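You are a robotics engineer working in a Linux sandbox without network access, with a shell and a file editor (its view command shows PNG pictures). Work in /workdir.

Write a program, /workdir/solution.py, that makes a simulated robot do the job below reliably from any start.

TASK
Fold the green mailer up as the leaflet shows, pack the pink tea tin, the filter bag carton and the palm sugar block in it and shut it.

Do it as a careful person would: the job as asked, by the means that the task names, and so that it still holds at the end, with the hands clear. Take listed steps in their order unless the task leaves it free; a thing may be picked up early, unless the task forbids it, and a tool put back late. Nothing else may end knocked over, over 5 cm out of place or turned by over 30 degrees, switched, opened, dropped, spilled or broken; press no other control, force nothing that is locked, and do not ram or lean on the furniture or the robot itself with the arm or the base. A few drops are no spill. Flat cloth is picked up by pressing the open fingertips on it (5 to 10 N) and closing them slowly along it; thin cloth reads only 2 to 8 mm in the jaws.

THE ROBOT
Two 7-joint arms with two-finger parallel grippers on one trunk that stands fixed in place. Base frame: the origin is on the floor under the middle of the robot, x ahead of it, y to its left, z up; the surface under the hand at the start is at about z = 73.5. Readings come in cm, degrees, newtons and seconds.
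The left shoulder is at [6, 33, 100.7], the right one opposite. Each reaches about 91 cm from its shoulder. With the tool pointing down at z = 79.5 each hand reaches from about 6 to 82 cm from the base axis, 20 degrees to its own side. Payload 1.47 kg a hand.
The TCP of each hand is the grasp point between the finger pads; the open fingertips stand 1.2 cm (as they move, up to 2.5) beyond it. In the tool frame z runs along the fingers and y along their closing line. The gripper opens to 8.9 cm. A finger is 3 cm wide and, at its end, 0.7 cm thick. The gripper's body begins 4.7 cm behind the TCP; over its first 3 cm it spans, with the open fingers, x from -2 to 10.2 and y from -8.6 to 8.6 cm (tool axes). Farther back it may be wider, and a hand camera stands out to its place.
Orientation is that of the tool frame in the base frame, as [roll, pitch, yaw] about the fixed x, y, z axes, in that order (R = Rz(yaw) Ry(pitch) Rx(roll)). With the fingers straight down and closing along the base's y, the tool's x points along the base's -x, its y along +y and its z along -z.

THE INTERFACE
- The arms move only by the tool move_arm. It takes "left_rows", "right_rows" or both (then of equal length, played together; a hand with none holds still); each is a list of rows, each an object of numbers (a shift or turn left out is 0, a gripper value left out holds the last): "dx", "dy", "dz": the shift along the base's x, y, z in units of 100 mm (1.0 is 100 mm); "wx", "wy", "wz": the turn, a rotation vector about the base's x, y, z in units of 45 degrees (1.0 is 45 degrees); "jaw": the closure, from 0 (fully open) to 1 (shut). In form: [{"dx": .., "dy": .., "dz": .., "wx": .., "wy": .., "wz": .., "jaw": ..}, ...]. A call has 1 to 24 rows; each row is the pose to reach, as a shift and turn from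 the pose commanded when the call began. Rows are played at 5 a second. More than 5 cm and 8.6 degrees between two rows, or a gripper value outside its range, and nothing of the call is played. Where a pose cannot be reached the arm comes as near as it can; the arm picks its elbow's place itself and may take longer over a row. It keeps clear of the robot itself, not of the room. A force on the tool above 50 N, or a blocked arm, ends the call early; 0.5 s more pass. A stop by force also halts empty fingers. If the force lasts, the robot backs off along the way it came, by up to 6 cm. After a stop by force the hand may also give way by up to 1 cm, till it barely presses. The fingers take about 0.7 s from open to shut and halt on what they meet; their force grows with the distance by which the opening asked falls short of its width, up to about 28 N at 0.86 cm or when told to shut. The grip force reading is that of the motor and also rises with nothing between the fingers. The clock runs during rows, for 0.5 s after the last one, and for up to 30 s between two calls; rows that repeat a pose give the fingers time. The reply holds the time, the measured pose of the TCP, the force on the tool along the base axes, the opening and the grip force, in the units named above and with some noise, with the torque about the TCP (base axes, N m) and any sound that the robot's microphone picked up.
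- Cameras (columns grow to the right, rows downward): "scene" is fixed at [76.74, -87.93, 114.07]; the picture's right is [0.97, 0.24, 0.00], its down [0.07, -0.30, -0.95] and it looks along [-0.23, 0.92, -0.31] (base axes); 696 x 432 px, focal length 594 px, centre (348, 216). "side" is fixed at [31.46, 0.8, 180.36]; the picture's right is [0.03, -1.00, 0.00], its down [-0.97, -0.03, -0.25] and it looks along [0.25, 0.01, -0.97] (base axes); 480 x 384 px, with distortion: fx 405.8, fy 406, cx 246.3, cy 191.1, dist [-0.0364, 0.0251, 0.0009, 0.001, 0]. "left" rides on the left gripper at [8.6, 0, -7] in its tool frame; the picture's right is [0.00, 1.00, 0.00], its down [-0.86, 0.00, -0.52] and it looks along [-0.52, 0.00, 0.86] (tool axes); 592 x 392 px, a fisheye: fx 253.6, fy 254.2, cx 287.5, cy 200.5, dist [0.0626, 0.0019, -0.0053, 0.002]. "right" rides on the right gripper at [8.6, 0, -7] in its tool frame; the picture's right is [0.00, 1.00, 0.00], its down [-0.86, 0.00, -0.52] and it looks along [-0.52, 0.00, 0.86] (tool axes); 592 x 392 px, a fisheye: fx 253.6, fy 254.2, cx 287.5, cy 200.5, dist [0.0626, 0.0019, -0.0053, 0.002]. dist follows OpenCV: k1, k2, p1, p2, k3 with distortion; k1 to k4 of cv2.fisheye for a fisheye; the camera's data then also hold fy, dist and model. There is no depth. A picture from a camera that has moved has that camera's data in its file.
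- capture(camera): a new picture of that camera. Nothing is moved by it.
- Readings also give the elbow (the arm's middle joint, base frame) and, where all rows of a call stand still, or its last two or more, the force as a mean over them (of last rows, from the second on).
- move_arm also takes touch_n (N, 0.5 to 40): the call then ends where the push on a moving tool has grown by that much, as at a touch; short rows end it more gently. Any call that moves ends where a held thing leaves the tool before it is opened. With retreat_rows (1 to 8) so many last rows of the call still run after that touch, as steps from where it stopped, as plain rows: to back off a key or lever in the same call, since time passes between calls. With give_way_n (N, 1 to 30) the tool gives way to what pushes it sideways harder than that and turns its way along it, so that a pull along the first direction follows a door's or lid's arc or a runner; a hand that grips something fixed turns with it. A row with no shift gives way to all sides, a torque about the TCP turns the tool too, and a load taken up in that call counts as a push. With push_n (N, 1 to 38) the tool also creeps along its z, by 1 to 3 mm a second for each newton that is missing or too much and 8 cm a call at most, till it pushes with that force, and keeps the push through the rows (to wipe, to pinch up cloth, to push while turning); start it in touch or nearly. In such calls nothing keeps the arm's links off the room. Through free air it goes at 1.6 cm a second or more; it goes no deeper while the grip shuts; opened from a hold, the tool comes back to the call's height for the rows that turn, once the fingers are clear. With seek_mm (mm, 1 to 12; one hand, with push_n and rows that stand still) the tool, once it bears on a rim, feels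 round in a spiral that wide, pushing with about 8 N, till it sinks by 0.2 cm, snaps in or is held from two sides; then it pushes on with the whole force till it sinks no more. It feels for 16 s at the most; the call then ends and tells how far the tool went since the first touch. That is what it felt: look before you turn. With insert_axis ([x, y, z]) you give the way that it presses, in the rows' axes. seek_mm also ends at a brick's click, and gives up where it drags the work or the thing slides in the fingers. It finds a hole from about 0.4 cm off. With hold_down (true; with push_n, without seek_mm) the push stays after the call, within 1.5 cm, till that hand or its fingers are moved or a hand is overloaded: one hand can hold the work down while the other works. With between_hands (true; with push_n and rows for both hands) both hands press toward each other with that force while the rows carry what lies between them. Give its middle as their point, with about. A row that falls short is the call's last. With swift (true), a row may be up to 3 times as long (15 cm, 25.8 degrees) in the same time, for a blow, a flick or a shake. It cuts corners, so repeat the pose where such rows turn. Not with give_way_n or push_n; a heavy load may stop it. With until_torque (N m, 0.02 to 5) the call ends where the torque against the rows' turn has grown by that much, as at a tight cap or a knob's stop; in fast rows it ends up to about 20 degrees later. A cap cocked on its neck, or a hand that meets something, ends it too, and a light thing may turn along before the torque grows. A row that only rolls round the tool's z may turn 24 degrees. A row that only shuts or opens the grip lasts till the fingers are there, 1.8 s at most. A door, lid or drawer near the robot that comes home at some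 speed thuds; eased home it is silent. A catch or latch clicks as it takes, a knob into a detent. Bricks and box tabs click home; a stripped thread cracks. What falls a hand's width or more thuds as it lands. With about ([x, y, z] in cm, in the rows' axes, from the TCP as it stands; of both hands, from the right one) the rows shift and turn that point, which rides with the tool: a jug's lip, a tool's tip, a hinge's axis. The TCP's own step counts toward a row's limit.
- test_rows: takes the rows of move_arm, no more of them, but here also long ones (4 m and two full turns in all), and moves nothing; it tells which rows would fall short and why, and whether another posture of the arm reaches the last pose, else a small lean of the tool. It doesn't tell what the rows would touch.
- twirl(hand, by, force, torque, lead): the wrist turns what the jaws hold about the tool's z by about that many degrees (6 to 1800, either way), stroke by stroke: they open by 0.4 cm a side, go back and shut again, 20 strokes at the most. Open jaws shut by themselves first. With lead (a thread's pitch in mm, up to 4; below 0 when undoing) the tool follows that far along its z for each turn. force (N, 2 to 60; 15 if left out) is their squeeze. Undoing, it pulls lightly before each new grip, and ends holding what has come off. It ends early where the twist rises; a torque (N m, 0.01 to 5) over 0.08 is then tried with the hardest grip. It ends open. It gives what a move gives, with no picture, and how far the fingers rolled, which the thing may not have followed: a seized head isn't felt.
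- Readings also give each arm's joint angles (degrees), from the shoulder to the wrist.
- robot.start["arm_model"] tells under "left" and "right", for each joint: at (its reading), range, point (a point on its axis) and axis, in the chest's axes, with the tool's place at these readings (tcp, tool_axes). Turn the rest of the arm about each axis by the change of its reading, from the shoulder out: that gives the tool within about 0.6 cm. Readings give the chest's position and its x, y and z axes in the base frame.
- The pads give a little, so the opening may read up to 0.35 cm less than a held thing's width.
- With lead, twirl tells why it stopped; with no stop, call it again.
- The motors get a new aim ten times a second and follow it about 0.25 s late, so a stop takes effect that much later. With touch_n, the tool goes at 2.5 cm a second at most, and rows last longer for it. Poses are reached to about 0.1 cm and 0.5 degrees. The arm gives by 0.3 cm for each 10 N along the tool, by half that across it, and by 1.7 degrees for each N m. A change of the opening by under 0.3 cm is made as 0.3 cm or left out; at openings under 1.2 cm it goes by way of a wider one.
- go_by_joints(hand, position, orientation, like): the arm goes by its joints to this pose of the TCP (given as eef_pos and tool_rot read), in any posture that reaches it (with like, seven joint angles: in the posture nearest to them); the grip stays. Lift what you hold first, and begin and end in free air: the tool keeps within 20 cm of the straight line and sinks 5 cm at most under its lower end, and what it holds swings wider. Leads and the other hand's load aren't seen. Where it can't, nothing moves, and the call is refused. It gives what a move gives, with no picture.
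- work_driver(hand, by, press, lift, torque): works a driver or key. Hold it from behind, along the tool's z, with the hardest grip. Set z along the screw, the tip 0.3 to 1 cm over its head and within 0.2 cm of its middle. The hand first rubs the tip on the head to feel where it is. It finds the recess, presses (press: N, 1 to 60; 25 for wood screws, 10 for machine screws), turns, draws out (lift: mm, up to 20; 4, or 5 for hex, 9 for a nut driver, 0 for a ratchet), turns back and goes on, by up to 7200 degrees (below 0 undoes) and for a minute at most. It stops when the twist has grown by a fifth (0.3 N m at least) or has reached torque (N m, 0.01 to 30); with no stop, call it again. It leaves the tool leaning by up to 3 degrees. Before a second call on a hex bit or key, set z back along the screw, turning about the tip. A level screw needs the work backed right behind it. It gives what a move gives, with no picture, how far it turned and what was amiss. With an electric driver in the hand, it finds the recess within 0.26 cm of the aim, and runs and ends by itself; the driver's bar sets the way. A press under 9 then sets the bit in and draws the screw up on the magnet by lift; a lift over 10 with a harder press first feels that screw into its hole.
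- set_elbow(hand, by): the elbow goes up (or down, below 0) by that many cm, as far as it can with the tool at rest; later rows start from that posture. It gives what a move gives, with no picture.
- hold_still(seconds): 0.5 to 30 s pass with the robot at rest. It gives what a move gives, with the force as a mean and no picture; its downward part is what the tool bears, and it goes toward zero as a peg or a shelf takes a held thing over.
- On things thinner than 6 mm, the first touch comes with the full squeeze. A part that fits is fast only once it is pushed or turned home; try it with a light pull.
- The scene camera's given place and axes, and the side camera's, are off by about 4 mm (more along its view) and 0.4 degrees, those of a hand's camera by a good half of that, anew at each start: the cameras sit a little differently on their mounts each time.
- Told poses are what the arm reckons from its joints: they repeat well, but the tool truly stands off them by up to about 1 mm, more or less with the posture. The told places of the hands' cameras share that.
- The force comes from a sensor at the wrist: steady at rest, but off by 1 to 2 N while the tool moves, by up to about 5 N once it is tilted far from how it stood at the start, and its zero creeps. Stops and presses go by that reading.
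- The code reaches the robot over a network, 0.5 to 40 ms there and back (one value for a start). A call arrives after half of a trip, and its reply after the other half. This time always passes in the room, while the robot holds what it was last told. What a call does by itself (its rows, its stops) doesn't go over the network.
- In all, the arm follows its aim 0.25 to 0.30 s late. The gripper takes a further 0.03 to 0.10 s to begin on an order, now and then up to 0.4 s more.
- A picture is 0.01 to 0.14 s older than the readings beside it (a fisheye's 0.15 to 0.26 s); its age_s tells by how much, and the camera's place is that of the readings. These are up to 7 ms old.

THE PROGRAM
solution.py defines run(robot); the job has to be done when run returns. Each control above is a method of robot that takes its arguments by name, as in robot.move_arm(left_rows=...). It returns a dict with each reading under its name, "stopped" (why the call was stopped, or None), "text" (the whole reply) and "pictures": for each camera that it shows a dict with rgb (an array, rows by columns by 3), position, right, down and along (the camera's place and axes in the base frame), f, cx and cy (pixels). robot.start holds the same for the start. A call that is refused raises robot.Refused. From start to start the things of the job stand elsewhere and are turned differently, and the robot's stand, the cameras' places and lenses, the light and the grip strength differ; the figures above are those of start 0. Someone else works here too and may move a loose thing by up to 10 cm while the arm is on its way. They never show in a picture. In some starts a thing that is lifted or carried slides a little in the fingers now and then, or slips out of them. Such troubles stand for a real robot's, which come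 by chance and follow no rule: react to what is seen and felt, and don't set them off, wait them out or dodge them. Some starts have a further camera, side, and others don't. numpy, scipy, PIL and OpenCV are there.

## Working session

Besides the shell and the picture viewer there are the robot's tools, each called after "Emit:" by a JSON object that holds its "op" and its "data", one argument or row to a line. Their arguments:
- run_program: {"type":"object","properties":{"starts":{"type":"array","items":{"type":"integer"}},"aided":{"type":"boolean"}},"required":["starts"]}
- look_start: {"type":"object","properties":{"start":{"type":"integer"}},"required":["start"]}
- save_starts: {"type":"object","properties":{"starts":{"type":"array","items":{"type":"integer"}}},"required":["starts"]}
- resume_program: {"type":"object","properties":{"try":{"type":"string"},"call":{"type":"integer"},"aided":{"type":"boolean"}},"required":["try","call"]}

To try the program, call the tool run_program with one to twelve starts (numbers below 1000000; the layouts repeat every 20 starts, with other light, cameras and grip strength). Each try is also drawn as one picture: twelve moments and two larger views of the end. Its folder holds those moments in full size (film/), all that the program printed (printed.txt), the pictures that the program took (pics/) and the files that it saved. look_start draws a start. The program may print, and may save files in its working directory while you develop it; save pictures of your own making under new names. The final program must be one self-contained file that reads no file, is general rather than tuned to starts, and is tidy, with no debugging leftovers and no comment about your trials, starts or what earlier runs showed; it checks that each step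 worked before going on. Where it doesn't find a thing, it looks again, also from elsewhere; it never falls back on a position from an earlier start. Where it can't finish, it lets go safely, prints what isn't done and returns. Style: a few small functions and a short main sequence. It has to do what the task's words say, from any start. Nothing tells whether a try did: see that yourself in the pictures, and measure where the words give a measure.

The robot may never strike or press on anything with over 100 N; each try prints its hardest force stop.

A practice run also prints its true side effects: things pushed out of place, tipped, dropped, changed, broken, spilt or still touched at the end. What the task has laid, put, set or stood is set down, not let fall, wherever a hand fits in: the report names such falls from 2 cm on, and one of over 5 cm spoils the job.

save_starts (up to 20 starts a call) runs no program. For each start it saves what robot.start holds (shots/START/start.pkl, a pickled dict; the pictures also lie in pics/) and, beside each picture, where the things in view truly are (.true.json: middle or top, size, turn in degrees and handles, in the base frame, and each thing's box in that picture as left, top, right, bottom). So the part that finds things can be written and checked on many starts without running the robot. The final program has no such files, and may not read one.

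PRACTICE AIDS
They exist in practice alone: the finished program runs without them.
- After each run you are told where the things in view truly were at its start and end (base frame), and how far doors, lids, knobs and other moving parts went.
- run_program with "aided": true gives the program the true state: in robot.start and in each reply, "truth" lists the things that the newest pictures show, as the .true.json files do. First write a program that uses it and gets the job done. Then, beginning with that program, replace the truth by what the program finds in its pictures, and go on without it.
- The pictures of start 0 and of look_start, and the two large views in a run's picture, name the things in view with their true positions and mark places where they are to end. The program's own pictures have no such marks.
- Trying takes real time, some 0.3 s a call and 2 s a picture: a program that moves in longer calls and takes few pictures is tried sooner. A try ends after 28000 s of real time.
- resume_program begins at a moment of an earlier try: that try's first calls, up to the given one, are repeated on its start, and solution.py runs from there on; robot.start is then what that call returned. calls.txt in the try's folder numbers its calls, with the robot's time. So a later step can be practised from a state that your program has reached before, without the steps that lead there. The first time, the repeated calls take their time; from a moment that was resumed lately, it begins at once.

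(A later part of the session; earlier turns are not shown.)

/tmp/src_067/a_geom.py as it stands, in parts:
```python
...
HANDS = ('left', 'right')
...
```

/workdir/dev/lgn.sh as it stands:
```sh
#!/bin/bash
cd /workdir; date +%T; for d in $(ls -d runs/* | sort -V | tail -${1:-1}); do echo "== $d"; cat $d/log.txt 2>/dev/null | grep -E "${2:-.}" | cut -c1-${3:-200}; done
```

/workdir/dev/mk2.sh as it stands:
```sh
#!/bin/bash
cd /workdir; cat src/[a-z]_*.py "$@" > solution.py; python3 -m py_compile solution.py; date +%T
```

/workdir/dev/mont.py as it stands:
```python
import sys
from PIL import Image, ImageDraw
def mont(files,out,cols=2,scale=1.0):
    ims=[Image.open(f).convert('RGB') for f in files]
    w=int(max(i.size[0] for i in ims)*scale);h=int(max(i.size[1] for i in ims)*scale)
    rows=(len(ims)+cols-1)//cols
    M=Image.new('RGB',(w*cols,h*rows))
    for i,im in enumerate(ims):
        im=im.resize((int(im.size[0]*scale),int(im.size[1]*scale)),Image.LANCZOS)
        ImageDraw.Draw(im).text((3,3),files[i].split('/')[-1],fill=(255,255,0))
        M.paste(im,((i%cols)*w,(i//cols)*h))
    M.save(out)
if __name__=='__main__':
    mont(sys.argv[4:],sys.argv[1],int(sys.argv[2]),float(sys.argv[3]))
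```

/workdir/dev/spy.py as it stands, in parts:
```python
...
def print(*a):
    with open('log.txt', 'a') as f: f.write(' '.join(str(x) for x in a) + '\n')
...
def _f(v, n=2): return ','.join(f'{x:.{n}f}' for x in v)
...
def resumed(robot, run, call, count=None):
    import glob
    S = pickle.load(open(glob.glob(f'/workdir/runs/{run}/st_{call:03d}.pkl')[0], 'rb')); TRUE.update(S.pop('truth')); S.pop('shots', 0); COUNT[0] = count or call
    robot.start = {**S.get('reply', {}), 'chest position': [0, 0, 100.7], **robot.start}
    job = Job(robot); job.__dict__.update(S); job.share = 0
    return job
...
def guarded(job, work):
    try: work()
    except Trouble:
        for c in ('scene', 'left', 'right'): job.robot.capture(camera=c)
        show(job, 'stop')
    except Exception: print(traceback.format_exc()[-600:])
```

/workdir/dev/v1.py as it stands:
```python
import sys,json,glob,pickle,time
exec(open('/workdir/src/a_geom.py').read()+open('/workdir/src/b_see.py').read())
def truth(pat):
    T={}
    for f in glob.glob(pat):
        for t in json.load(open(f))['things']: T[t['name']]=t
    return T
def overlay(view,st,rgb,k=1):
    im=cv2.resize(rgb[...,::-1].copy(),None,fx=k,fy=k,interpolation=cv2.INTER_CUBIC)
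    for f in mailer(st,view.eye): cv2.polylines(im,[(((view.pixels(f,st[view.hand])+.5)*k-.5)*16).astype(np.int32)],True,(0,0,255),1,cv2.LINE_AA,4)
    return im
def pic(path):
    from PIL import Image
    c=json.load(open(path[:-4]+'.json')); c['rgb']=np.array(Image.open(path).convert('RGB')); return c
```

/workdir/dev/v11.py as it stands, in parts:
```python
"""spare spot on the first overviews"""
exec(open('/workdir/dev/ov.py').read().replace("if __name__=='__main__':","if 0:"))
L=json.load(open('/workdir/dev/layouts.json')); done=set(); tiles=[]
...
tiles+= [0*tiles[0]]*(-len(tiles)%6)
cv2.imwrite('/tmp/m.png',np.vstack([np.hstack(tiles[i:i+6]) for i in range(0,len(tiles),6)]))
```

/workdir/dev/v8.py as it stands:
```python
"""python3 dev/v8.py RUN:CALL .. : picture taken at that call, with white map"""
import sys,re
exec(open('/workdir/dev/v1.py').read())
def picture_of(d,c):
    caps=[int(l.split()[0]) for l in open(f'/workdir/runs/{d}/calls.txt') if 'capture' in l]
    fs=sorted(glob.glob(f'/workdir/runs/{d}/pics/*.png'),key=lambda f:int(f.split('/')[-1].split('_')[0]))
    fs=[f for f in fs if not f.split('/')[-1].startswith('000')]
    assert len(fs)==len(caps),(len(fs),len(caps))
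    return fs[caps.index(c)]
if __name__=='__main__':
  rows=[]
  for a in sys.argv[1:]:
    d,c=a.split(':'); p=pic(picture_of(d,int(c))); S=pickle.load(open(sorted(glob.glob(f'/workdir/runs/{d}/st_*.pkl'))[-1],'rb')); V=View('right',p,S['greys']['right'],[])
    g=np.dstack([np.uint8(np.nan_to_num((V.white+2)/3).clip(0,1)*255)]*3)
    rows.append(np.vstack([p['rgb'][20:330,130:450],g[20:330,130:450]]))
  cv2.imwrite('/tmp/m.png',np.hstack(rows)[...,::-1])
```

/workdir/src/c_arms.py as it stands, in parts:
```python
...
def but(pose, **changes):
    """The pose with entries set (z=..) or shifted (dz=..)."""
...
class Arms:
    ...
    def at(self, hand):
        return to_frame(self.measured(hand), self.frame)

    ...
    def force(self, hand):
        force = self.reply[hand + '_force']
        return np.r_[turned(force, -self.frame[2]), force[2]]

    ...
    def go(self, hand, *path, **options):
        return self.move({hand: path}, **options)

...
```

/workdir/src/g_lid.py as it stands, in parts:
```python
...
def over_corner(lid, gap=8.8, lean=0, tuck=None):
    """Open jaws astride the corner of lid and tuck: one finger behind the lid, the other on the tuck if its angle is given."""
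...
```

```bash
cd /workdir && sed -n '/step close_side right/,/step pack palm/p' runs/068_start65/log.txt | grep -v -E "overview|stand_by|^pack" | cut -c1-150; echo; sed -n '/step pack palm/,/step crease/p' runs/068_start52/log.txt | grep -v -E "overview|stand_by|^pack" | cut -c1-150;  for s in 61 62; do grep -B6 -A3 "TROUBLE 2[89]" runs/068_start$s/log.txt | cut -c1-150; done
```

```text
step close_side right True #184
#192 good palm s 1.68 -0.1,-0.1,-2.0,0.0 ([65.2, -35.0, 75.3], 0)
#195 good palm s 1.79 -0.1,-0.1,0.2,0.0 ([65.2, -35.0, 75.3], 0)
#197 good palm s 1.81 -0.1,-0.1,0.1,0.0 ([65.2, -35.0, 75.3], 0)
#205 376s confirm [48.2,16.1,-90.2] q0.91 err[-0.05,0.11 0.8]
   ! 206 move_arm stopped in row 4 (right hand): the held thing left the tool; the commanded pose is now the measured one
#209 381s confirm [48.1,16.1,-90.3] q0.74 err[0.03,0.05 0.7]
   TROUBLE 209 the palm sugar block has slipped from the fingers < put:984 pack:1030
#212 381s stop L[-16.93,-1.67,23.96] F[-0.2,0.5,-0.3] R[-2.97,0.47,8.11] F[0.2,0.1,-0.7]
#225 good palm s 1.27,0.92 none ([45.3, -0.4, 74.4], 0)
#227 good palm s 1.23,1.14 none ([45.3, -0.4, 74.4], 0)
#229 good palm s 1.67 0.2,-0.1,-0.5,0.0 ([45.3, -0.4, 74.4], 0)
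#238 422s confirm [49.1,16.0,-90.0] q0.76 err[0.14,0.96 1.0]
#250 good palm s 1.69 -0.1,-0.0,-0.5,0.0 ([45.3, -0.4, 74.4], 0)
#252 good palm s 1.77 -0.1,-0.0,-0.3,0.0 ([45.3, -0.4, 74.4], 0)
   ! 258 move_arm stopped in row 9 (right hand): the held thing left the tool; the commanded pose is now the measured one
   TROUBLE 262 the palm sugar block lay too close to something < fetch:1018 pack:1030
#265 468s stop L[-17.04,-1.97,24.02] F[0.2,0.5,-0.6] R[48.76,1.65,6.92] F[0.2,-0.1,-0.7]
#279 486s confirm [48.7,28.3,-90.2] q0.79 err[-0.00,0.79 -0.2]
#290 good palm s 1.61 -0.0,-0.1,-0.6,0.0 ([48.7, -19.9, 74.4], 0)
#293 good palm s 1.39,1.10 none ([48.7, -19.9, 74.4], 0)
   TROUBLE 293 the palm sugar block has been moved < pick:938 fetch:1013 pack:1030
#296 520s stop L[-17.03,-2.04,24.07] F[0.3,0.6,-0.3] R[40.34,2.62,12.98] F[0.1,0.3,-0.4]
#309 good palm s 1.60 -0.0,-0.0,-0.5,0.0 ([48.7, -19.9, 74.4], 0)
#312 good palm s 1.46 0.0,0.0,-0.2,0.0 ([48.7, -19.9, 74.4], 0)
#314 good palm s 1.68 -4.0,-1.5,-0.2,0.0 ([53.5, -18.1, 74.4], 0)
#321 good palm s 0.68,0.47 none ([55.1, -17.5, 74.4], 0)
   TROUBLE 321 the palm sugar block has been moved < pick:938 fetch:1016 pack:1030
#324 562s stop L[-17.02,-1.93,24.04] F[0.2,0.5,-0.5] R[37.95,-3.88,12.98] F[0.3,0.6,-0.4]
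#337 good palm s 1.66 -0.0,-0.0,-0.5,0.0 ([55.1, -17.5, 74.4], 0)
#340 good palm s 1.46 0.0,0.1,-0.6,0.0 ([55.1, -17.5, 74.4], 0)
#342 good palm s 1.66 0.1,0.0,-0.5,0.0 ([55.1, -17.5, 74.4], 0)
   ! 347 move_arm stopped in row 9 (right hand): the held thing left the tool; the commanded pose is now the measured one
#350 602s confirm [48.0,15.9,-89.6] q0.92 err[-0.14,0.09 0.4]
   TROUBLE 350 the palm sugar block has slipped from the fingers < put:984 pack:1030
#353 602s stop L[-16.97,-1.66,23.97] F[-0.1,0.3,-0.7] R[20.04,-2.96,9.49] F[0.3,0.5,-0.5]
#366 good palm s 1.57 0.0,-0.1,1.1,0.0 ([45.1, -12.0, 74.4], 0)
#369 good palm s 1.61 -0.0,0.0,0.3,0.0 ([45.1, -12.0, 74.4], 0)
#371 good palm s 1.66 0.0,0.0,0.1,0.0 ([45.1, -12.0, 74.4], 0)
#378 642s confirm [48.0,16.0,-89.7] q0.90 err[-0.23,0.11 0.3]
#381 645s confirm [47.9,15.8,-89.9] q0.77 err[-0.03,0.02 0.1]
#393 664s look_in_box [48.2,15.9,-89.9] q0.95 err[-0.02,0.25 0.1]
#393 good palm s 1.73 -0.0,0.1,-0.1,0.0 ([48.2, 21.0, 74.7], 0)
  goods pa[-5.1,0.3 0 z0.3]
step pack palm sugar block True #393

step pack palm sugar block True #259
#267 good pink t 1.74 -0.1,0.0,-0.2,0.0 ([60.2, -12.9, 75.4], 0)
#270 good pink t 1.79 -0.0,0.1,-0.9,0.0 ([60.2, -12.9, 75.4], 0)
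#272 good pink t 1.81 0.0,0.1,0.1,0.0 ([60.2, -12.9, 75.4], 0)
#279 477s confirm [48.7,20.3,-90.4] q0.92 err[-0.10,0.21 0.6]
   TROUBLE 282 the mailer is not seen < confirm:538 put:982
#282 480s confirm [48.7,20.3,-90.4] q0.04 err[11.80,-1.01 -8.4]
#285 480s stop L[-16.95,-1.77,24.00] F[-0.0,0.1,0.0] R[1.05,0.25,8.68] F[-0.1,-3.0,6.7]
#304 509s confirm [50.8,32.7,-82.5] q0.78 err[-0.45,1.09 -0.5]
#315 good pink t 1.69 0.0,-0.0,-0.3,0.0 ([43.4, -16.4, 74.5], 0)
#318 good pink t 1.71 0.1,0.1,0.0,0.0 ([43.4, -16.4, 74.5], 0)
#320 good pink t 1.70 0.1,0.1,0.3,0.0 ([43.4, -16.4, 74.5], 0)
   ! 325 move_arm stopped in row 15 (right hand): the held thing left the tool; the commanded pose is now the measured one
#328 553s confirm [48.0,18.5,-89.9] q0.90 err[-0.05,0.07 0.1]
   TROUBLE 328 the pink tea tin has slipped from the fingers < put:984 pack:1030
#331 553s stop L[-16.95,-1.64,23.95] F[0.3,0.2,0.0] R[20.00,-2.91,9.50] F[-0.2,-0.5,-0.3]
#344 good pink t 1.63 -0.0,-0.0,-0.2,0.0 ([46.1, -6.1, 74.5], 0)
#347 good pink t 1.82 0.1,0.2,-0.6,0.0 ([46.1, -6.1, 74.5], 0)
#349 good pink t 1.75 0.0,0.1,-0.5,0.0 ([46.1, -6.1, 74.5], 0)
#356 596s confirm [47.9,18.7,-90.0] q0.87 err[-0.15,0.05 -0.0]
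#359 598s confirm [47.8,18.4,-90.5] q0.83 err[-0.03,-0.06 -0.5]
#371 614s look_in_box [48.3,18.4,-90.0] q0.79 err[0.03,0.40 -0.0]
#371 good pink t 1.73 -0.2,-0.5,-5.4,2.0 ([50.9, 16.9, 75.7], 14)
  goods pa[-4.1,0.4 2 z0.3] pi[1.5,3.0 -1 z0.3]
step pack pink tea tin True #371
#379 good filter 1.72 -0.1,-0.0,0.1,0.0 ([59.7, -21.8, 75.3], 0)
#382 good filter 1.75 0.0,0.1,-0.2,0.0 ([59.7, -21.8, 75.3], 0)
#384 good filter 1.67 0.0,-0.0,-0.2,0.0 ([59.7, -21.8, 75.3], 0)
#391 642s confirm [48.1,18.5,-89.4] q0.91 err[-0.14,0.16 0.6]
#394 645s confirm [47.8,18.5,-90.1] q0.86 err[-0.05,-0.05 -0.1]
#402 654s look_in_box [48.1,18.4,-90.0] q0.87 err[-0.04,0.21 0.0]
#402 good filter 1.77 -0.1,-0.2,-1.8,2.0 ([45.8, 17.1, 75.6], 16)
  goods pa[-4.1,0.4 2 z0.3] pi[1.5,3.0 -1 z0.3] fi[1.3,-2.1 0 z0.3]
step pack filter bag carton True #402
#410 665s confirm [48.1,18.5,-90.9] q0.87 err[-0.10,0.17 -0.9]
#413 667s steady [47.9,18.4,-91.2] q0.77 err[-0.00,-0.07 -0.2]
step crease_tuck  True #419
#273 470s confirm [48.3,17.9,-91.0] q0.91 err[-0.18,0.13 0.0]
#276 473s confirm [48.2,17.8,-91.1] q0.86 err[-0.11,0.02 -0.1]
#284 484s look_in_box [48.3,17.8,-91.5] q0.87 err[-0.10,0.11 -0.5]
#284 good filter 1.76 -0.1,-0.0,-0.0,2.0 ([45.9, 16.5, 74.7], 0)
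  goods pa[-5.9,0.3 -3 z0.3] pi[1.4,3.1 0 z0.3] fi[1.2,-2.3 0 z0.3]
step pack filter bag carton True #284
   TROUBLE 286 the robot refused a call: it found no way there; nothing moved < call:371 call:1162 enter:480 stand_by:658
crease_tuck: the robot refused a call: it found no way there; nothing moved
#289 488s stop L[-7.97,-6.99,28.03] F[-0.3,-0.1,-0.4] R[4.19,1.92,28.08] F[0.3,-0.5,0.1]
#294 496s overview [48.3,17.9,-91.1] q0.95 err[-0.18,0.12 -0.1]
#277 474s confirm [47.4,18.6,-90.6] q0.89 err[-0.15,0.05 0.4]
#280 477s confirm [47.2,18.6,-90.8] q0.85 err[-0.15,-0.07 0.2]
#288 487s look_in_box [47.4,18.6,-91.0] q0.87 err[-0.11,0.11 0.0]
#288 good filter 1.79 -0.1,0.0,-0.1,2.0 ([45.1, 17.3, 74.7], 0)
  goods pa[-5.5,0.4 0 z0.3] pi[1.3,3.1 -1 z0.3] fi[1.2,-2.2 1 z0.3]
step pack filter bag carton True #288
   TROUBLE 290 the robot refused a call: it found no way there; nothing moved < call:371 call:1162 enter:480 stand_by:658
crease_tuck: the robot refused a call: it found no way there; nothing moved
#293 491s stop L[-8.02,-6.99,28.03] F[-0.0,0.5,0.3] R[3.84,2.24,27.03] F[-0.5,-0.4,0.4]
#299 501s overview [47.4,18.5,-91.0] q0.93 err[-0.04,0.08 0.0]
```

```bash
cd /workdir && cat > dev/pv.py <<'E'
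"""python3 dev/pv.py COLS SCALE RUN:CALL .. : montage of the pictures of capture calls -> /tmp/m.png"""
import sys,glob
sys.path.insert(0,'/workdir/dev')
from mont import mont
def picture_of(d,c):
    caps=[int(l.split()[0]) for l in open(f'/workdir/runs/{d}/calls.txt') if 'capture' in l]
    fs=sorted(glob.glob(f'/workdir/runs/{d}/pics/*.png'),key=lambda f:int(f.split('/')[-1].split('_')[0]))
    fs=[f for f in fs if not f.split('/')[-1].startswith('000')]
    return fs[caps.index(c)-len(caps)]
if __name__=='__main__':
    fs=[]
    for a in sys.argv[3:]:
        d,cs=a.split(':'); fs+=[picture_of(d,int(c)) for c in cs.split(',')]
    mont(fs,'/tmp/m.png',int(sys.argv[1]),float(sys.argv[2]))
E
python3 dev/pv.py 3 0.8 068_start52:278,279,281,282,283,356
```

```text
(no output)
```

View /tmp/m.png

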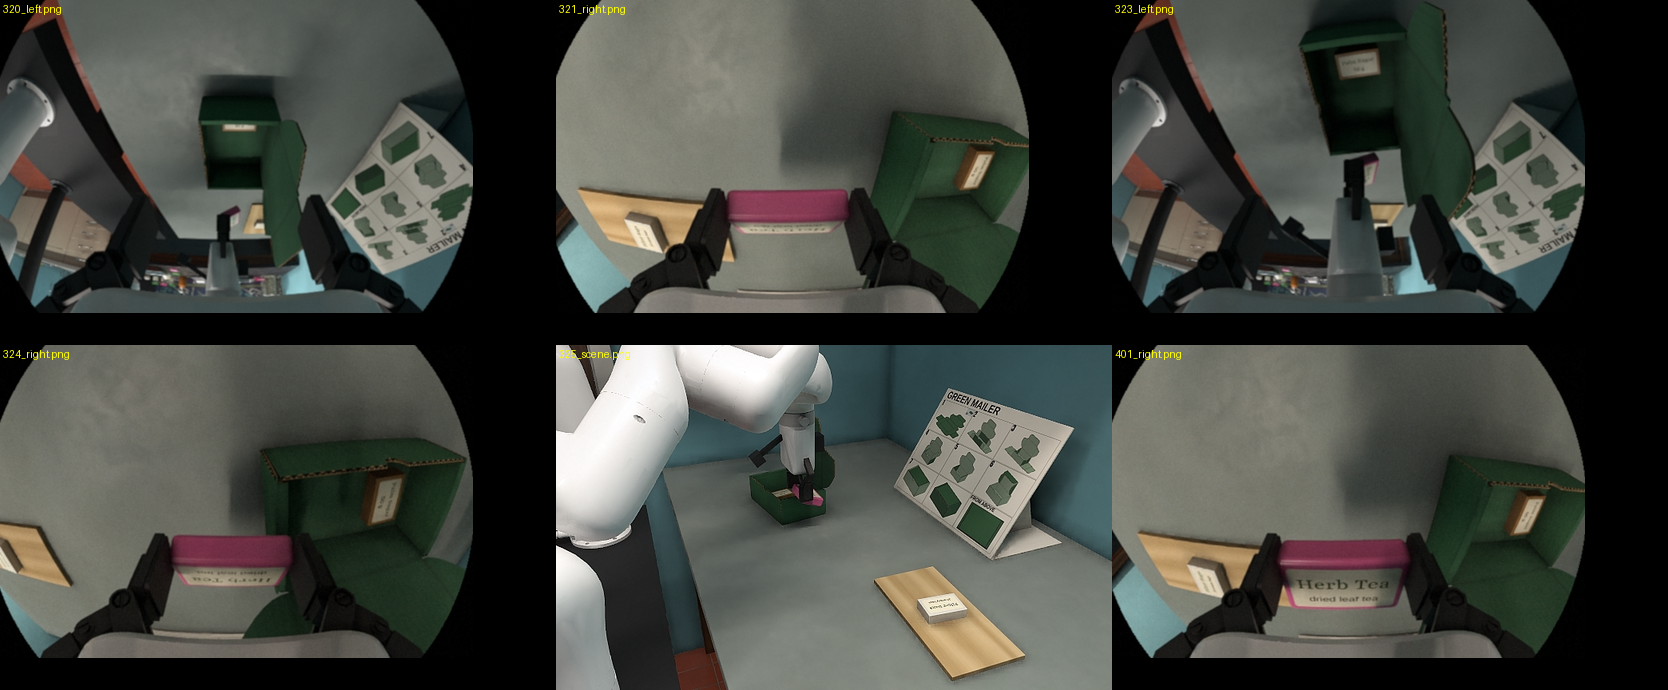

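```bash
cd /workdir && export OMP_NUM_THREADS=1; python3 dev/v8.py 068_start65:225 068_start65:229 068_start65:293 068_start65:312; cat dev/v10.py
```

```text
"""find_good on the logged calls of runs"""
exec(open('/workdir/dev/v9.py').read().rsplit("if __name"+"__",1)[0])
from multiprocessing import Pool
def one(a):
    d,call,n,c,p,S=a; g=GOODS[n]; V=View('right',p,S['greys']['right'],[]); z=c[2]-g['size'][2]/2
    far=V.eye[2]-c[2]>26; inbox=abs(z-73.8)<.12
    f=find_good(V,S['mounts'],g,c+[1,-1,0],24 if far and not inbox else 5,*([(CARD,2.2)] if inbox else []))
    return d[-2:],call,n[:4],round(V.eye[2]-c[2]),round(z-73.5,1),np.round(find_good.last,2).tolist(),None if f is None else np.r_[f[:2]-c[:2],f[3]-z].round(2).tolist()
if __name__=='__main__':
    cv2.setNumThreads(1); R=Pool(2).map(one,dataset(sys.argv[1]))
    ok=[r for r in R if r[-1]]; E=np.array([r[-1] for r in ok]); print(len(R),len(ok),'rms',np.sqrt((E**2).mean(0)).round(2))
    for r in R:
        if r[-1] is None or np.abs(r[-1]).max()>.5 or r[-2][-1]<1.52 or len(sys.argv)>2: print(*r)
```

View /tmp/m.png

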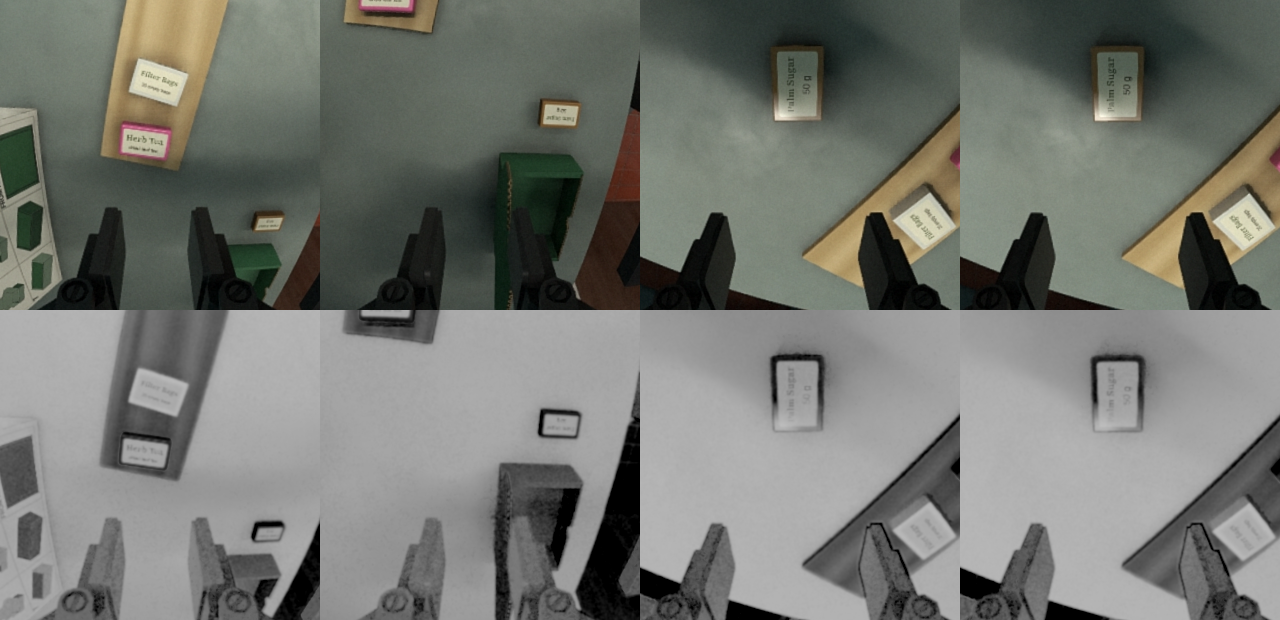

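```bash
cd /workdir && grep -h "good.* none" runs/06[78]_*/log.txt | awk '{print $(NF-5), $3}' | sort -r | head -12 | tr '\n' ';'; cat > dev/f3.py <<'E'
def run(robot):
    job = resumed(robot, '068_start54', 377)
    def log(tag):
        r = job.reply
        print(tag, *[f"{h[0].upper()}[{_f(job.at(h)[:6], 2 if h == 'right' else 1)}] F[{_f(job.force(h), 0)}]" for h in HANDS], 'j', _f(r['right_joint angles'], 1))
    def work():
        log('start')
        for p in (but(over_corner(-14, lean=-10), dz=9), over_corner(-14, lean=-10)): job.go('left', p); log('in')
        for lid in range(-5, 56, 5): job.go('left', over_corner(lid, lean=np.interp(lid, [0, 45], [-10, 0]))); log(lid)
        for tuck in (65, 75, 85, 95, 104, 112): job.go('left', over_corner(55, tuck=tuck)); log(tuck)
    guarded(job, work)
E
dev/mk2.sh dev/spy.py dev/f3.py; sed -n '372,381p' runs/068_start54/calls.txt
```

```text
1.39,1.10 palm;1.27,0.92 palm;1.23,1.14 palm;0.68,0.47 palm;0.51,-0.49 pink;0.51,-0.49 pink;0.51,-0.48 pink;19:35:46
372 615.5 s capture
373 615.5 s capture
374 617.1 s move_arm
375 618.2 s move_arm
376 618.2 s capture
377 618.2 s capture
378 621.4 s move_arm
379 624.5 s move_arm
380 626.6 s move_arm
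381 626.6 s capture
```

Emit:
{"op": "resume_program", "data": {
  "try": "068_start54",
  "call": 377,
  "aided": true
}}

```text
start 54: the program ran to its end; ended at 638 s after 21 calls; force stops 0; side effects: mailer flap is still touched; mailer right side is still touched; mailer right roll is still touched; picture: runs/069_start54/film.png
truly, at the start (base frame, cm): green mailer middle [56.7, 8.7, 73.6], turned -4.0 degrees; pink tea tin middle [52.9, -27.1, 75.4], turned -98.0 degrees; green mailer inside top [56.8, 9.1, 73.8], turned -4.0 degrees; filter bag carton middle [61.7, -28.9, 75.3], turned -107.0 degrees; palm sugar block middle [70.5, -30.8, 75.3], turned -99.0 degrees; order board middle [61.7, -28.9, 73.9], turned -102.0 degrees; green mailer left back ear middle [45.8, 18.5, 73.6], turned to 0.0 degrees (shut 90.0, open 0.0); green mailer left outer wall middle [44.3, 9.7, 73.6], turned to -0.0 degrees (shut 90.0, open 0.0); green mailer left wall top middle [40.8, 9.9, 73.6], turned to -0.0 degrees (shut 90.0, open 0.0); green mailer left inner wall middle [37.4, 10.2, 73.6], turned to -0.0 degrees (shut 90.0, open 0.0); green mailer left lid wing middle [47.6, 27.5, 73.6], turned to 0.0 degrees (shut 90.0, open 0.0); green mailer back wall middle [57.4, 17.7, 73.6], turned to -0.0 degrees (shut 90.0, open 0.0); green mailer left front ear middle [44.5, 0.7, 73.6], turned to -0.0 degrees (shut 90.0, open 0.0); green mailer lid middle [58.1, 26.6, 73.6], turned to -0.0 degrees (shut 90.0, open 0.0); green mailer front wall middle [56.0, -0.3, 73.6], turned to 0.0 degrees (shut 90.0, open 0.0); green mailer tuck flap middle [58.8, 35.1, 73.6], turned to -0.0 degrees (shut 90.0, open 0.0)
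truly, at the end (base frame, cm): green mailer middle [48.0, 14.9, 73.6], turned -94.0 degrees; pink tea tin middle [51.0, 13.3, 74.8], turned 86.0 degrees; green mailer inside top [48.4, 14.8, 73.8], turned -94.0 degrees; filter bag carton middle [45.6, 13.7, 74.7], turned 87.0 degrees; palm sugar block middle [48.5, 20.4, 74.7], turned -2.0 degrees; green mailer right wall top middle [47.4, 6.0, 79.9], turned to 92.0 degrees (shut 90.0, open 0.0); green mailer right lid wing middle [47.2, 6.7, 81.2], turned to 90.5 degrees (shut 90.0, open 0.0); green mailer right outer wall middle [47.3, 5.6, 76.8], turned to 90.4 degrees (shut 90.0, open 0.0); green mailer right inner wall middle [47.4, 6.3, 76.8], turned to 87.3 degrees (shut 90.0, open 0.0); green mailer tuck flap middle [43.6, 15.2, 83.6], turned to 107.2 degrees (shut 90.0, open 0.0); green mailer right front ear middle [44.1, 6.1, 76.7], turned to 90.1 degrees (shut 90.0, open 0.0); green mailer right back ear middle [50.6, 5.7, 76.7], turned to 91.0 degrees (shut 90.0, open 0.0); green mailer lid middle [49.1, 14.8, 83.1], turned to 56.6 degrees (shut 90.0, open 0.0); green mailer front wall middle [42.1, 15.3, 76.8], turned to 90.0 degrees (shut 90.0, open 0.0); green mailer back wall middle [53.9, 14.4, 76.8], turned to 89.9 degrees (shut 90.0, open 0.0); green mailer left lid wing middle [48.4, 23.1, 81.2], turned to 89.2 degrees (shut 90.0, open 0.0)
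truly, parts that move: green mailer left back ear turns from 90 (shut) to 0 (open) degrees: 0 at the start, -43.4 to 155.1 on the way, 89.5 at the end; green mailer left outer wall turns from 90 (shut) to 0 (open) degrees: -0 at the start, -1 to 90.4 on the way, 89.6 at the end; green mailer left wall top turns from 90 (shut) to 0 (open) degrees: -0 at the start, -0.6 to 95.2 on the way, 93 at the end; green mailer left inner wall turns from 90 (shut) to 0 (open) degrees: -0 at the start, -0 to 109.8 on the way, 86.4 at the end; green mailer left lid wing turns from 90 (shut) to 0 (open) degrees: 0 at the start, 0 to 154.4 on the way, 89.2 at the end; green mailer back wall turns from 90 (shut) to 0 (open) degrees: -0 at the start, -0 to 152.3 on the way, 89.9 at the end; green mailer left front ear turns from 90 (shut) to 0 (open) degrees: -0 at the start, -38.7 to 152.9 on the way, 89.5 at the end; green mailer lid turns from 90 (shut) to 0 (open) degrees: -0 at the start, -25.1 to 56.6 on the way, 56.6 at the end
```

```bash
cd /workdir && dev/lgn.sh 1 . 200
```

```text
19:42:04
== runs/069_start54
start L[-12.0,1.9,28.0,179.7,0.0,0.2] F[-1,-0,0] R[10.26,-0.12,5.99,-0.51,25.80,-0.04] F[5,-5,17] j 42.5,22.1,-3.5,121.9,49.7,26.2,90.5
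in L[4.5,3.9,24.8,181.2,-14.9,9.6] F[-2,0,1] R[10.24,-0.05,5.93,-0.39,26.20,0.10] F[8,-7,25] j 42.0,22.3,-3.1,121.7,50.5,26.3,89.4
in L[4.6,3.9,15.9,181.2,-15.0,9.7] F[-2,0,1] R[10.24,-0.04,5.93,-0.29,26.20,0.15] F[8,-7,25] j 42.0,22.3,-3.1,121.7,50.5,26.4,89.4
-5 L[4.5,2.6,16.0,181.2,-14.9,9.6] F[-2,0,1] R[10.23,-0.02,5.93,-0.29,26.20,0.15] F[8,-7,25] j 41.9,22.3,-3.1,121.6,50.5,26.4,89.4
0 L[4.4,1.9,16.1,181.3,-14.9,9.5] F[-2,1,1] R[10.23,-0.02,5.93,-0.29,26.20,0.15] F[8,-7,25] j 41.9,22.3,-3.1,121.6,50.5,26.4,89.4
5 L[4.5,1.2,16.0,181.1,-15.0,8.4] F[-2,1,1] R[10.22,-0.01,5.93,-0.29,26.20,0.15] F[8,-6,25] j 41.9,22.3,-3.1,121.6,50.5,26.4,89.4
10 L[4.5,0.4,15.8,180.9,-15.2,7.4] F[-2,1,1] R[10.22,0.00,5.93,-0.29,26.20,0.15] F[7,-6,24] j 41.9,22.3,-3.1,121.6,50.5,26.5,89.4
15 L[4.4,-0.3,15.6,180.9,-15.2,6.2] F[-2,2,2] R[10.22,0.00,5.93,-0.29,26.20,0.15] F[7,-6,24] j 41.9,22.4,-3.1,121.6,50.5,26.5,89.4
20 L[4.4,-1.0,15.3,180.5,-15.0,5.0] F[-2,2,2] R[10.24,0.00,5.94,-0.29,26.20,0.15] F[7,-6,24] j 41.9,22.4,-3.1,121.5,50.4,26.5,89.4
25 L[4.4,-1.7,14.9,180.4,-14.9,3.9] F[-2,2,3] R[10.23,0.00,5.94,-0.29,26.20,0.15] F[7,-6,25] j 41.9,22.4,-3.1,121.5,50.4,26.5,89.4
30 L[4.4,-2.4,14.5,180.1,-15.0,2.9] F[-1,2,2] R[10.23,0.01,5.94,-0.29,26.20,0.15] F[7,-6,24] j 41.9,22.4,-3.1,121.5,50.4,26.5,89.4
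35 L[4.4,-3.1,14.1,180.0,-15.1,1.9] F[-2,2,2] R[10.23,0.01,5.93,-0.29,26.20,0.15] F[7,-6,25] j 41.9,22.4,-3.1,121.5,50.4,26.5,89.4
40 L[4.4,-3.6,13.6,179.9,-15.1,0.7] F[-3,2,2] R[10.22,0.02,5.93,-0.27,26.30,0.25] F[9,-8,27] j 41.8,22.4,-3.0,121.4,50.5,26.6,89.3
45 L[4.5,-4.3,13.0,179.9,-15.1,-0.2] F[-2,2,2] R[10.22,0.03,5.93,-0.27,26.30,0.25] F[9,-8,27] j 41.8,22.5,-3.0,121.4,50.5,26.6,89.3
50 L[4.4,-4.7,12.4,179.8,-15.1,-0.4] F[-2,2,2] R[10.22,0.03,5.93,-0.27,26.30,0.25] F[9,-7,26] j 41.8,22.5,-3.0,121.4,50.5,26.6,89.3
55 L[4.4,-5.2,11.9,179.8,-15.1,-0.4] F[-2,2,2] R[10.21,0.04,5.93,-0.27,26.30,0.25] F[8,-7,26] j 41.8,22.5,-3.0,121.4,50.5,26.6,89.3
65 L[4.5,-3.5,11.9,180.1,-15.1,2.1] F[-1,-1,3] R[10.17,0.07,5.91,-0.27,26.30,0.25] F[8,-7,26] j 41.8,22.5,-3.1,121.3,50.5,26.7,89.3
75 L[4.4,-3.3,11.8,179.6,-15.0,-2.5] F[-2,-0,2] R[10.16,0.08,5.91,-0.27,26.30,0.25] F[8,-6,26] j 41.8,22.5,-3.1,121.3,50.5,26.7,89.3
85 L[4.5,-3.2,11.6,178.9,-15.1,-7.2] F[-2,-1,3] R[10.16,0.08,5.91,-0.27,26.30,0.25] F[8,-6,26] j 41.8,22.5,-3.1,121.3,50.5,26.7,89.3
95 L[4.5,-3.1,11.4,178.3,-15.0,-12.2] F[-0,-2,3] R[10.16,0.09,5.91,-0.27,26.30,0.25] F[7,-6,25] j 41.8,22.5,-3.1,121.3,50.5,26.7,89.3
104 L[4.4,-2.9,11.3,177.5,-15.1,-16.7] F[-0,-3,4] R[10.14,0.10,5.91,-0.34,26.30,0.31] F[7,-6,25] j 41.8,22.6,-3.1,121.2,50.5,26.7,89.4
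112 L[4.4,-2.7,11.2,177.2,-15.1,-20.5] F[-2,-4,4] R[10.14,0.11,5.91,-0.37,26.30,0.20] F[7,-6,25] j 41.8,22.6,-3.1,121.2,50.5,26.7,89.4
```

```bash
cd /workdir && cat > dev/f3.py <<'E'
def run(robot):
    job = resumed(robot, '068_start54', 377)
    def log(tag):
        r = job.reply
        print(tag, *[f"{h[0].upper()}[{_f(job.at(h)[:6], 2 if h == 'right' else 1)}] F[{_f(job.force(h), 0)}]" for h in HANDS], 'j', _f(r['right_joint angles'], 1))
    def work():
        log('start')
        job.go('left', but(over_corner(-14, lean=-10), dz=9), over_corner(-14, lean=-10)); log(1)
        job.go('left', *[over_corner(lid, lean=np.interp(lid, [0, 45], [-10, 0])) for lid in range(-5, 56, 5)]); log(2)
        try: job.go('left', *[over_corner(55, tuck=tuck) for tuck in (65, 75, 85, 95, 104, 112)])
        finally: log(3); print(job.reply['text'])
    guarded(job, work)
E
dev/mk2.sh dev/spy.py dev/f3.py
```

```text
19:42:23
```

Emit:
{"op": "resume_program", "data": {
  "try": "068_start54",
  "call": 377,
  "aided": true
}}

```text
start 54: the program ran to its end; ended at 626 s after 3 calls; force stops 0; side effects: mailer flap is still touched; mailer right side is still touched; mailer right roll is still touched; picture: runs/070_start54/film.png
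truly, at the start (base frame, cm): green mailer middle [56.7, 8.7, 73.6], turned -4.0 degrees; pink tea tin middle [52.9, -27.1, 75.4], turned -98.0 degrees; green mailer inside top [56.8, 9.1, 73.8], turned -4.0 degrees; filter bag carton middle [61.7, -28.9, 75.3], turned -107.0 degrees; palm sugar block middle [70.5, -30.8, 75.3], turned -99.0 degrees; order board middle [61.7, -28.9, 73.9], turned -102.0 degrees; green mailer left back ear middle [45.8, 18.5, 73.6], turned to 0.0 degrees (shut 90.0, open 0.0); green mailer left outer wall middle [44.3, 9.7, 73.6], turned to -0.0 degrees (shut 90.0, open 0.0); green mailer left wall top middle [40.8, 9.9, 73.6], turned to -0.0 degrees (shut 90.0, open 0.0); green mailer left inner wall middle [37.4, 10.2, 73.6], turned to -0.0 degrees (shut 90.0, open 0.0); green mailer left lid wing middle [47.6, 27.5, 73.6], turned to 0.0 degrees (shut 90.0, open 0.0); green mailer back wall middle [57.4, 17.7, 73.6], turned to -0.0 degrees (shut 90.0, open 0.0); green mailer left front ear middle [44.5, 0.7, 73.6], turned to -0.0 degrees (shut 90.0, open 0.0); green mailer lid middle [58.1, 26.6, 73.6], turned to -0.0 degrees (shut 90.0, open 0.0); green mailer front wall middle [56.0, -0.3, 73.6], turned to 0.0 degrees (shut 90.0, open 0.0); green mailer tuck flap middle [58.8, 35.1, 73.6], turned to -0.0 degrees (shut 90.0, open 0.0)
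truly, at the end (base frame, cm): green mailer middle [48.2, 14.9, 73.6], turned -94.0 degrees; pink tea tin middle [51.2, 13.4, 74.8], turned 86.0 degrees; green mailer inside top [48.6, 14.9, 73.8], turned -94.0 degrees; filter bag carton middle [45.8, 13.7, 74.7], turned 87.0 degrees; palm sugar block middle [48.7, 20.4, 74.7], turned -2.0 degrees; green mailer right wall top middle [47.6, 6.0, 79.9], turned to 92.0 degrees (shut 90.0, open 0.0); green mailer right lid wing middle [47.4, 6.7, 81.1], turned to 90.5 degrees (shut 90.0, open 0.0); green mailer right outer wall middle [47.6, 5.6, 76.8], turned to 90.4 degrees (shut 90.0, open 0.0); green mailer right inner wall middle [47.6, 6.3, 76.8], turned to 87.3 degrees (shut 90.0, open 0.0); green mailer tuck flap middle [43.5, 15.2, 83.5], turned to 102.6 degrees (shut 90.0, open 0.0); green mailer lid middle [49.3, 14.8, 83.0], turned to 57.5 degrees (shut 90.0, open 0.0); green mailer front wall middle [42.4, 15.3, 76.8], turned to 90.0 degrees (shut 90.0, open 0.0); green mailer back wall middle [54.1, 14.5, 76.8], turned to 90.0 degrees (shut 90.0, open 0.0); green mailer left lid wing middle [48.6, 23.1, 81.1], turned to 89.2 degrees (shut 90.0, open 0.0); green mailer left wall top middle [48.9, 23.9, 79.9], turned to 92.9 degrees (shut 90.0, open 0.0); green mailer left inner wall middle [48.9, 23.5, 76.8], turned to 86.4 degrees (shut 90.0, open 0.0)
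truly, parts that move: green mailer left back ear turns from 90 (shut) to 0 (open) degrees: 0 at the start, 0 to 89.5 on the way, 89.5 at the end; green mailer left outer wall turns from 90 (shut) to 0 (open) degrees: -0 at the start, -0 to -0 on the way, -0 at the end; green mailer left wall top turns from 90 (shut) to 0 (open) degrees: -0 at the start, -0 to 93 on the way, 92.9 at the end; green mailer left inner wall turns from 90 (shut) to 0 (open) degrees: -0 at the start, -0 to 86.4 on the way, 86.4 at the end; green mailer left lid wing turns from 90 (shut) to 0 (open) degrees: 0 at the start, 0 to 89.2 on the way, 89.2 at the end; green mailer back wall turns from 90 (shut) to 0 (open) degrees: -0 at the start, -0 to 91.2 on the way, 90 at the end; green mailer left front ear turns from 90 (shut) to 0 (open) degrees: -0 at the start, -0 to 89.5 on the way, 89.5 at the end; green mailer lid turns from 90 (shut) to 0 (open) degrees: -0 at the start, -2.3 to 57.5 on the way, 57.5 at the end
```

```bash
cd /workdir && dev/lgn.sh 1 . 260
```

```text
19:42:57
== runs/070_start54
start L[-12.0,1.9,28.0,179.7,0.0,0.2] F[-1,-0,0] R[10.26,-0.12,5.99,-0.51,25.80,-0.04] F[5,-5,17] j 42.5,22.1,-3.5,121.9,49.7,26.2,90.5
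1 L[4.5,3.9,15.8,181.2,-15.1,9.6] F[-2,0,1] R[10.26,-0.03,5.94,-0.39,26.20,0.10] F[8,-6,25] j 42.0,22.3,-3.1,121.7,50.5,26.3,89.4
2 L[4.5,-5.2,11.9,179.8,-15.0,-0.3] F[-2,3,2] R[10.24,0.00,5.94,-0.29,26.20,0.15] F[8,-6,25] j 41.9,22.3,-3.1,121.6,50.4,26.5,89.4
3 L[4.4,-2.8,11.2,177.2,-15.1,-20.4] F[-2,-3,4] R[10.10,0.22,5.92,-0.56,26.40,-0.26] F[5,-4,26] j 41.9,22.6,-3.0,121.3,50.9,26.0,89.2
time: 626.3
left_eef_pos: [43.98, 11.25, 86.91]
left_tool_rot: [158.5, 13.8, 80.7]
left_force: [-3.1, 2.6, 3.6]
left_moment: [-0.09, 0.21, -0.05]
left_opening: 3.33
left_grip_force: 1.6
left_joint angles: [18.9, -7.7, 13.4, 153.1, 29.5, 10.6, 88.0]
left_elbow: [6.69, 31.52, 130.39]
right_eef_pos: [47.33, 4.14, 80.49]
right_tool_rot: [180.0, 26.4, -94.4]
right_force: [-4.3, -4.8, 26.3]
right_still pressing with: 26
right_moment: [0.62, 0.52, 0.17]
right_opening: 9.0
right_grip_force: 2.0
right_joint angles: [41.9, 22.6, -3.0, 121.3, 50.9, 26.0, 89.2]
right_elbow: [18.2, -22.41, 125.71]
left joints allow a turn about the tool's z of: [340.0, -90.0]
chest position: [-0.06, -0.02, 100.69]
chest axes: [[1.0, 0.0, 0.0007], [0.0, 1.0, 0.0001], [-0.0007, -0.0001, 1.0]]
```

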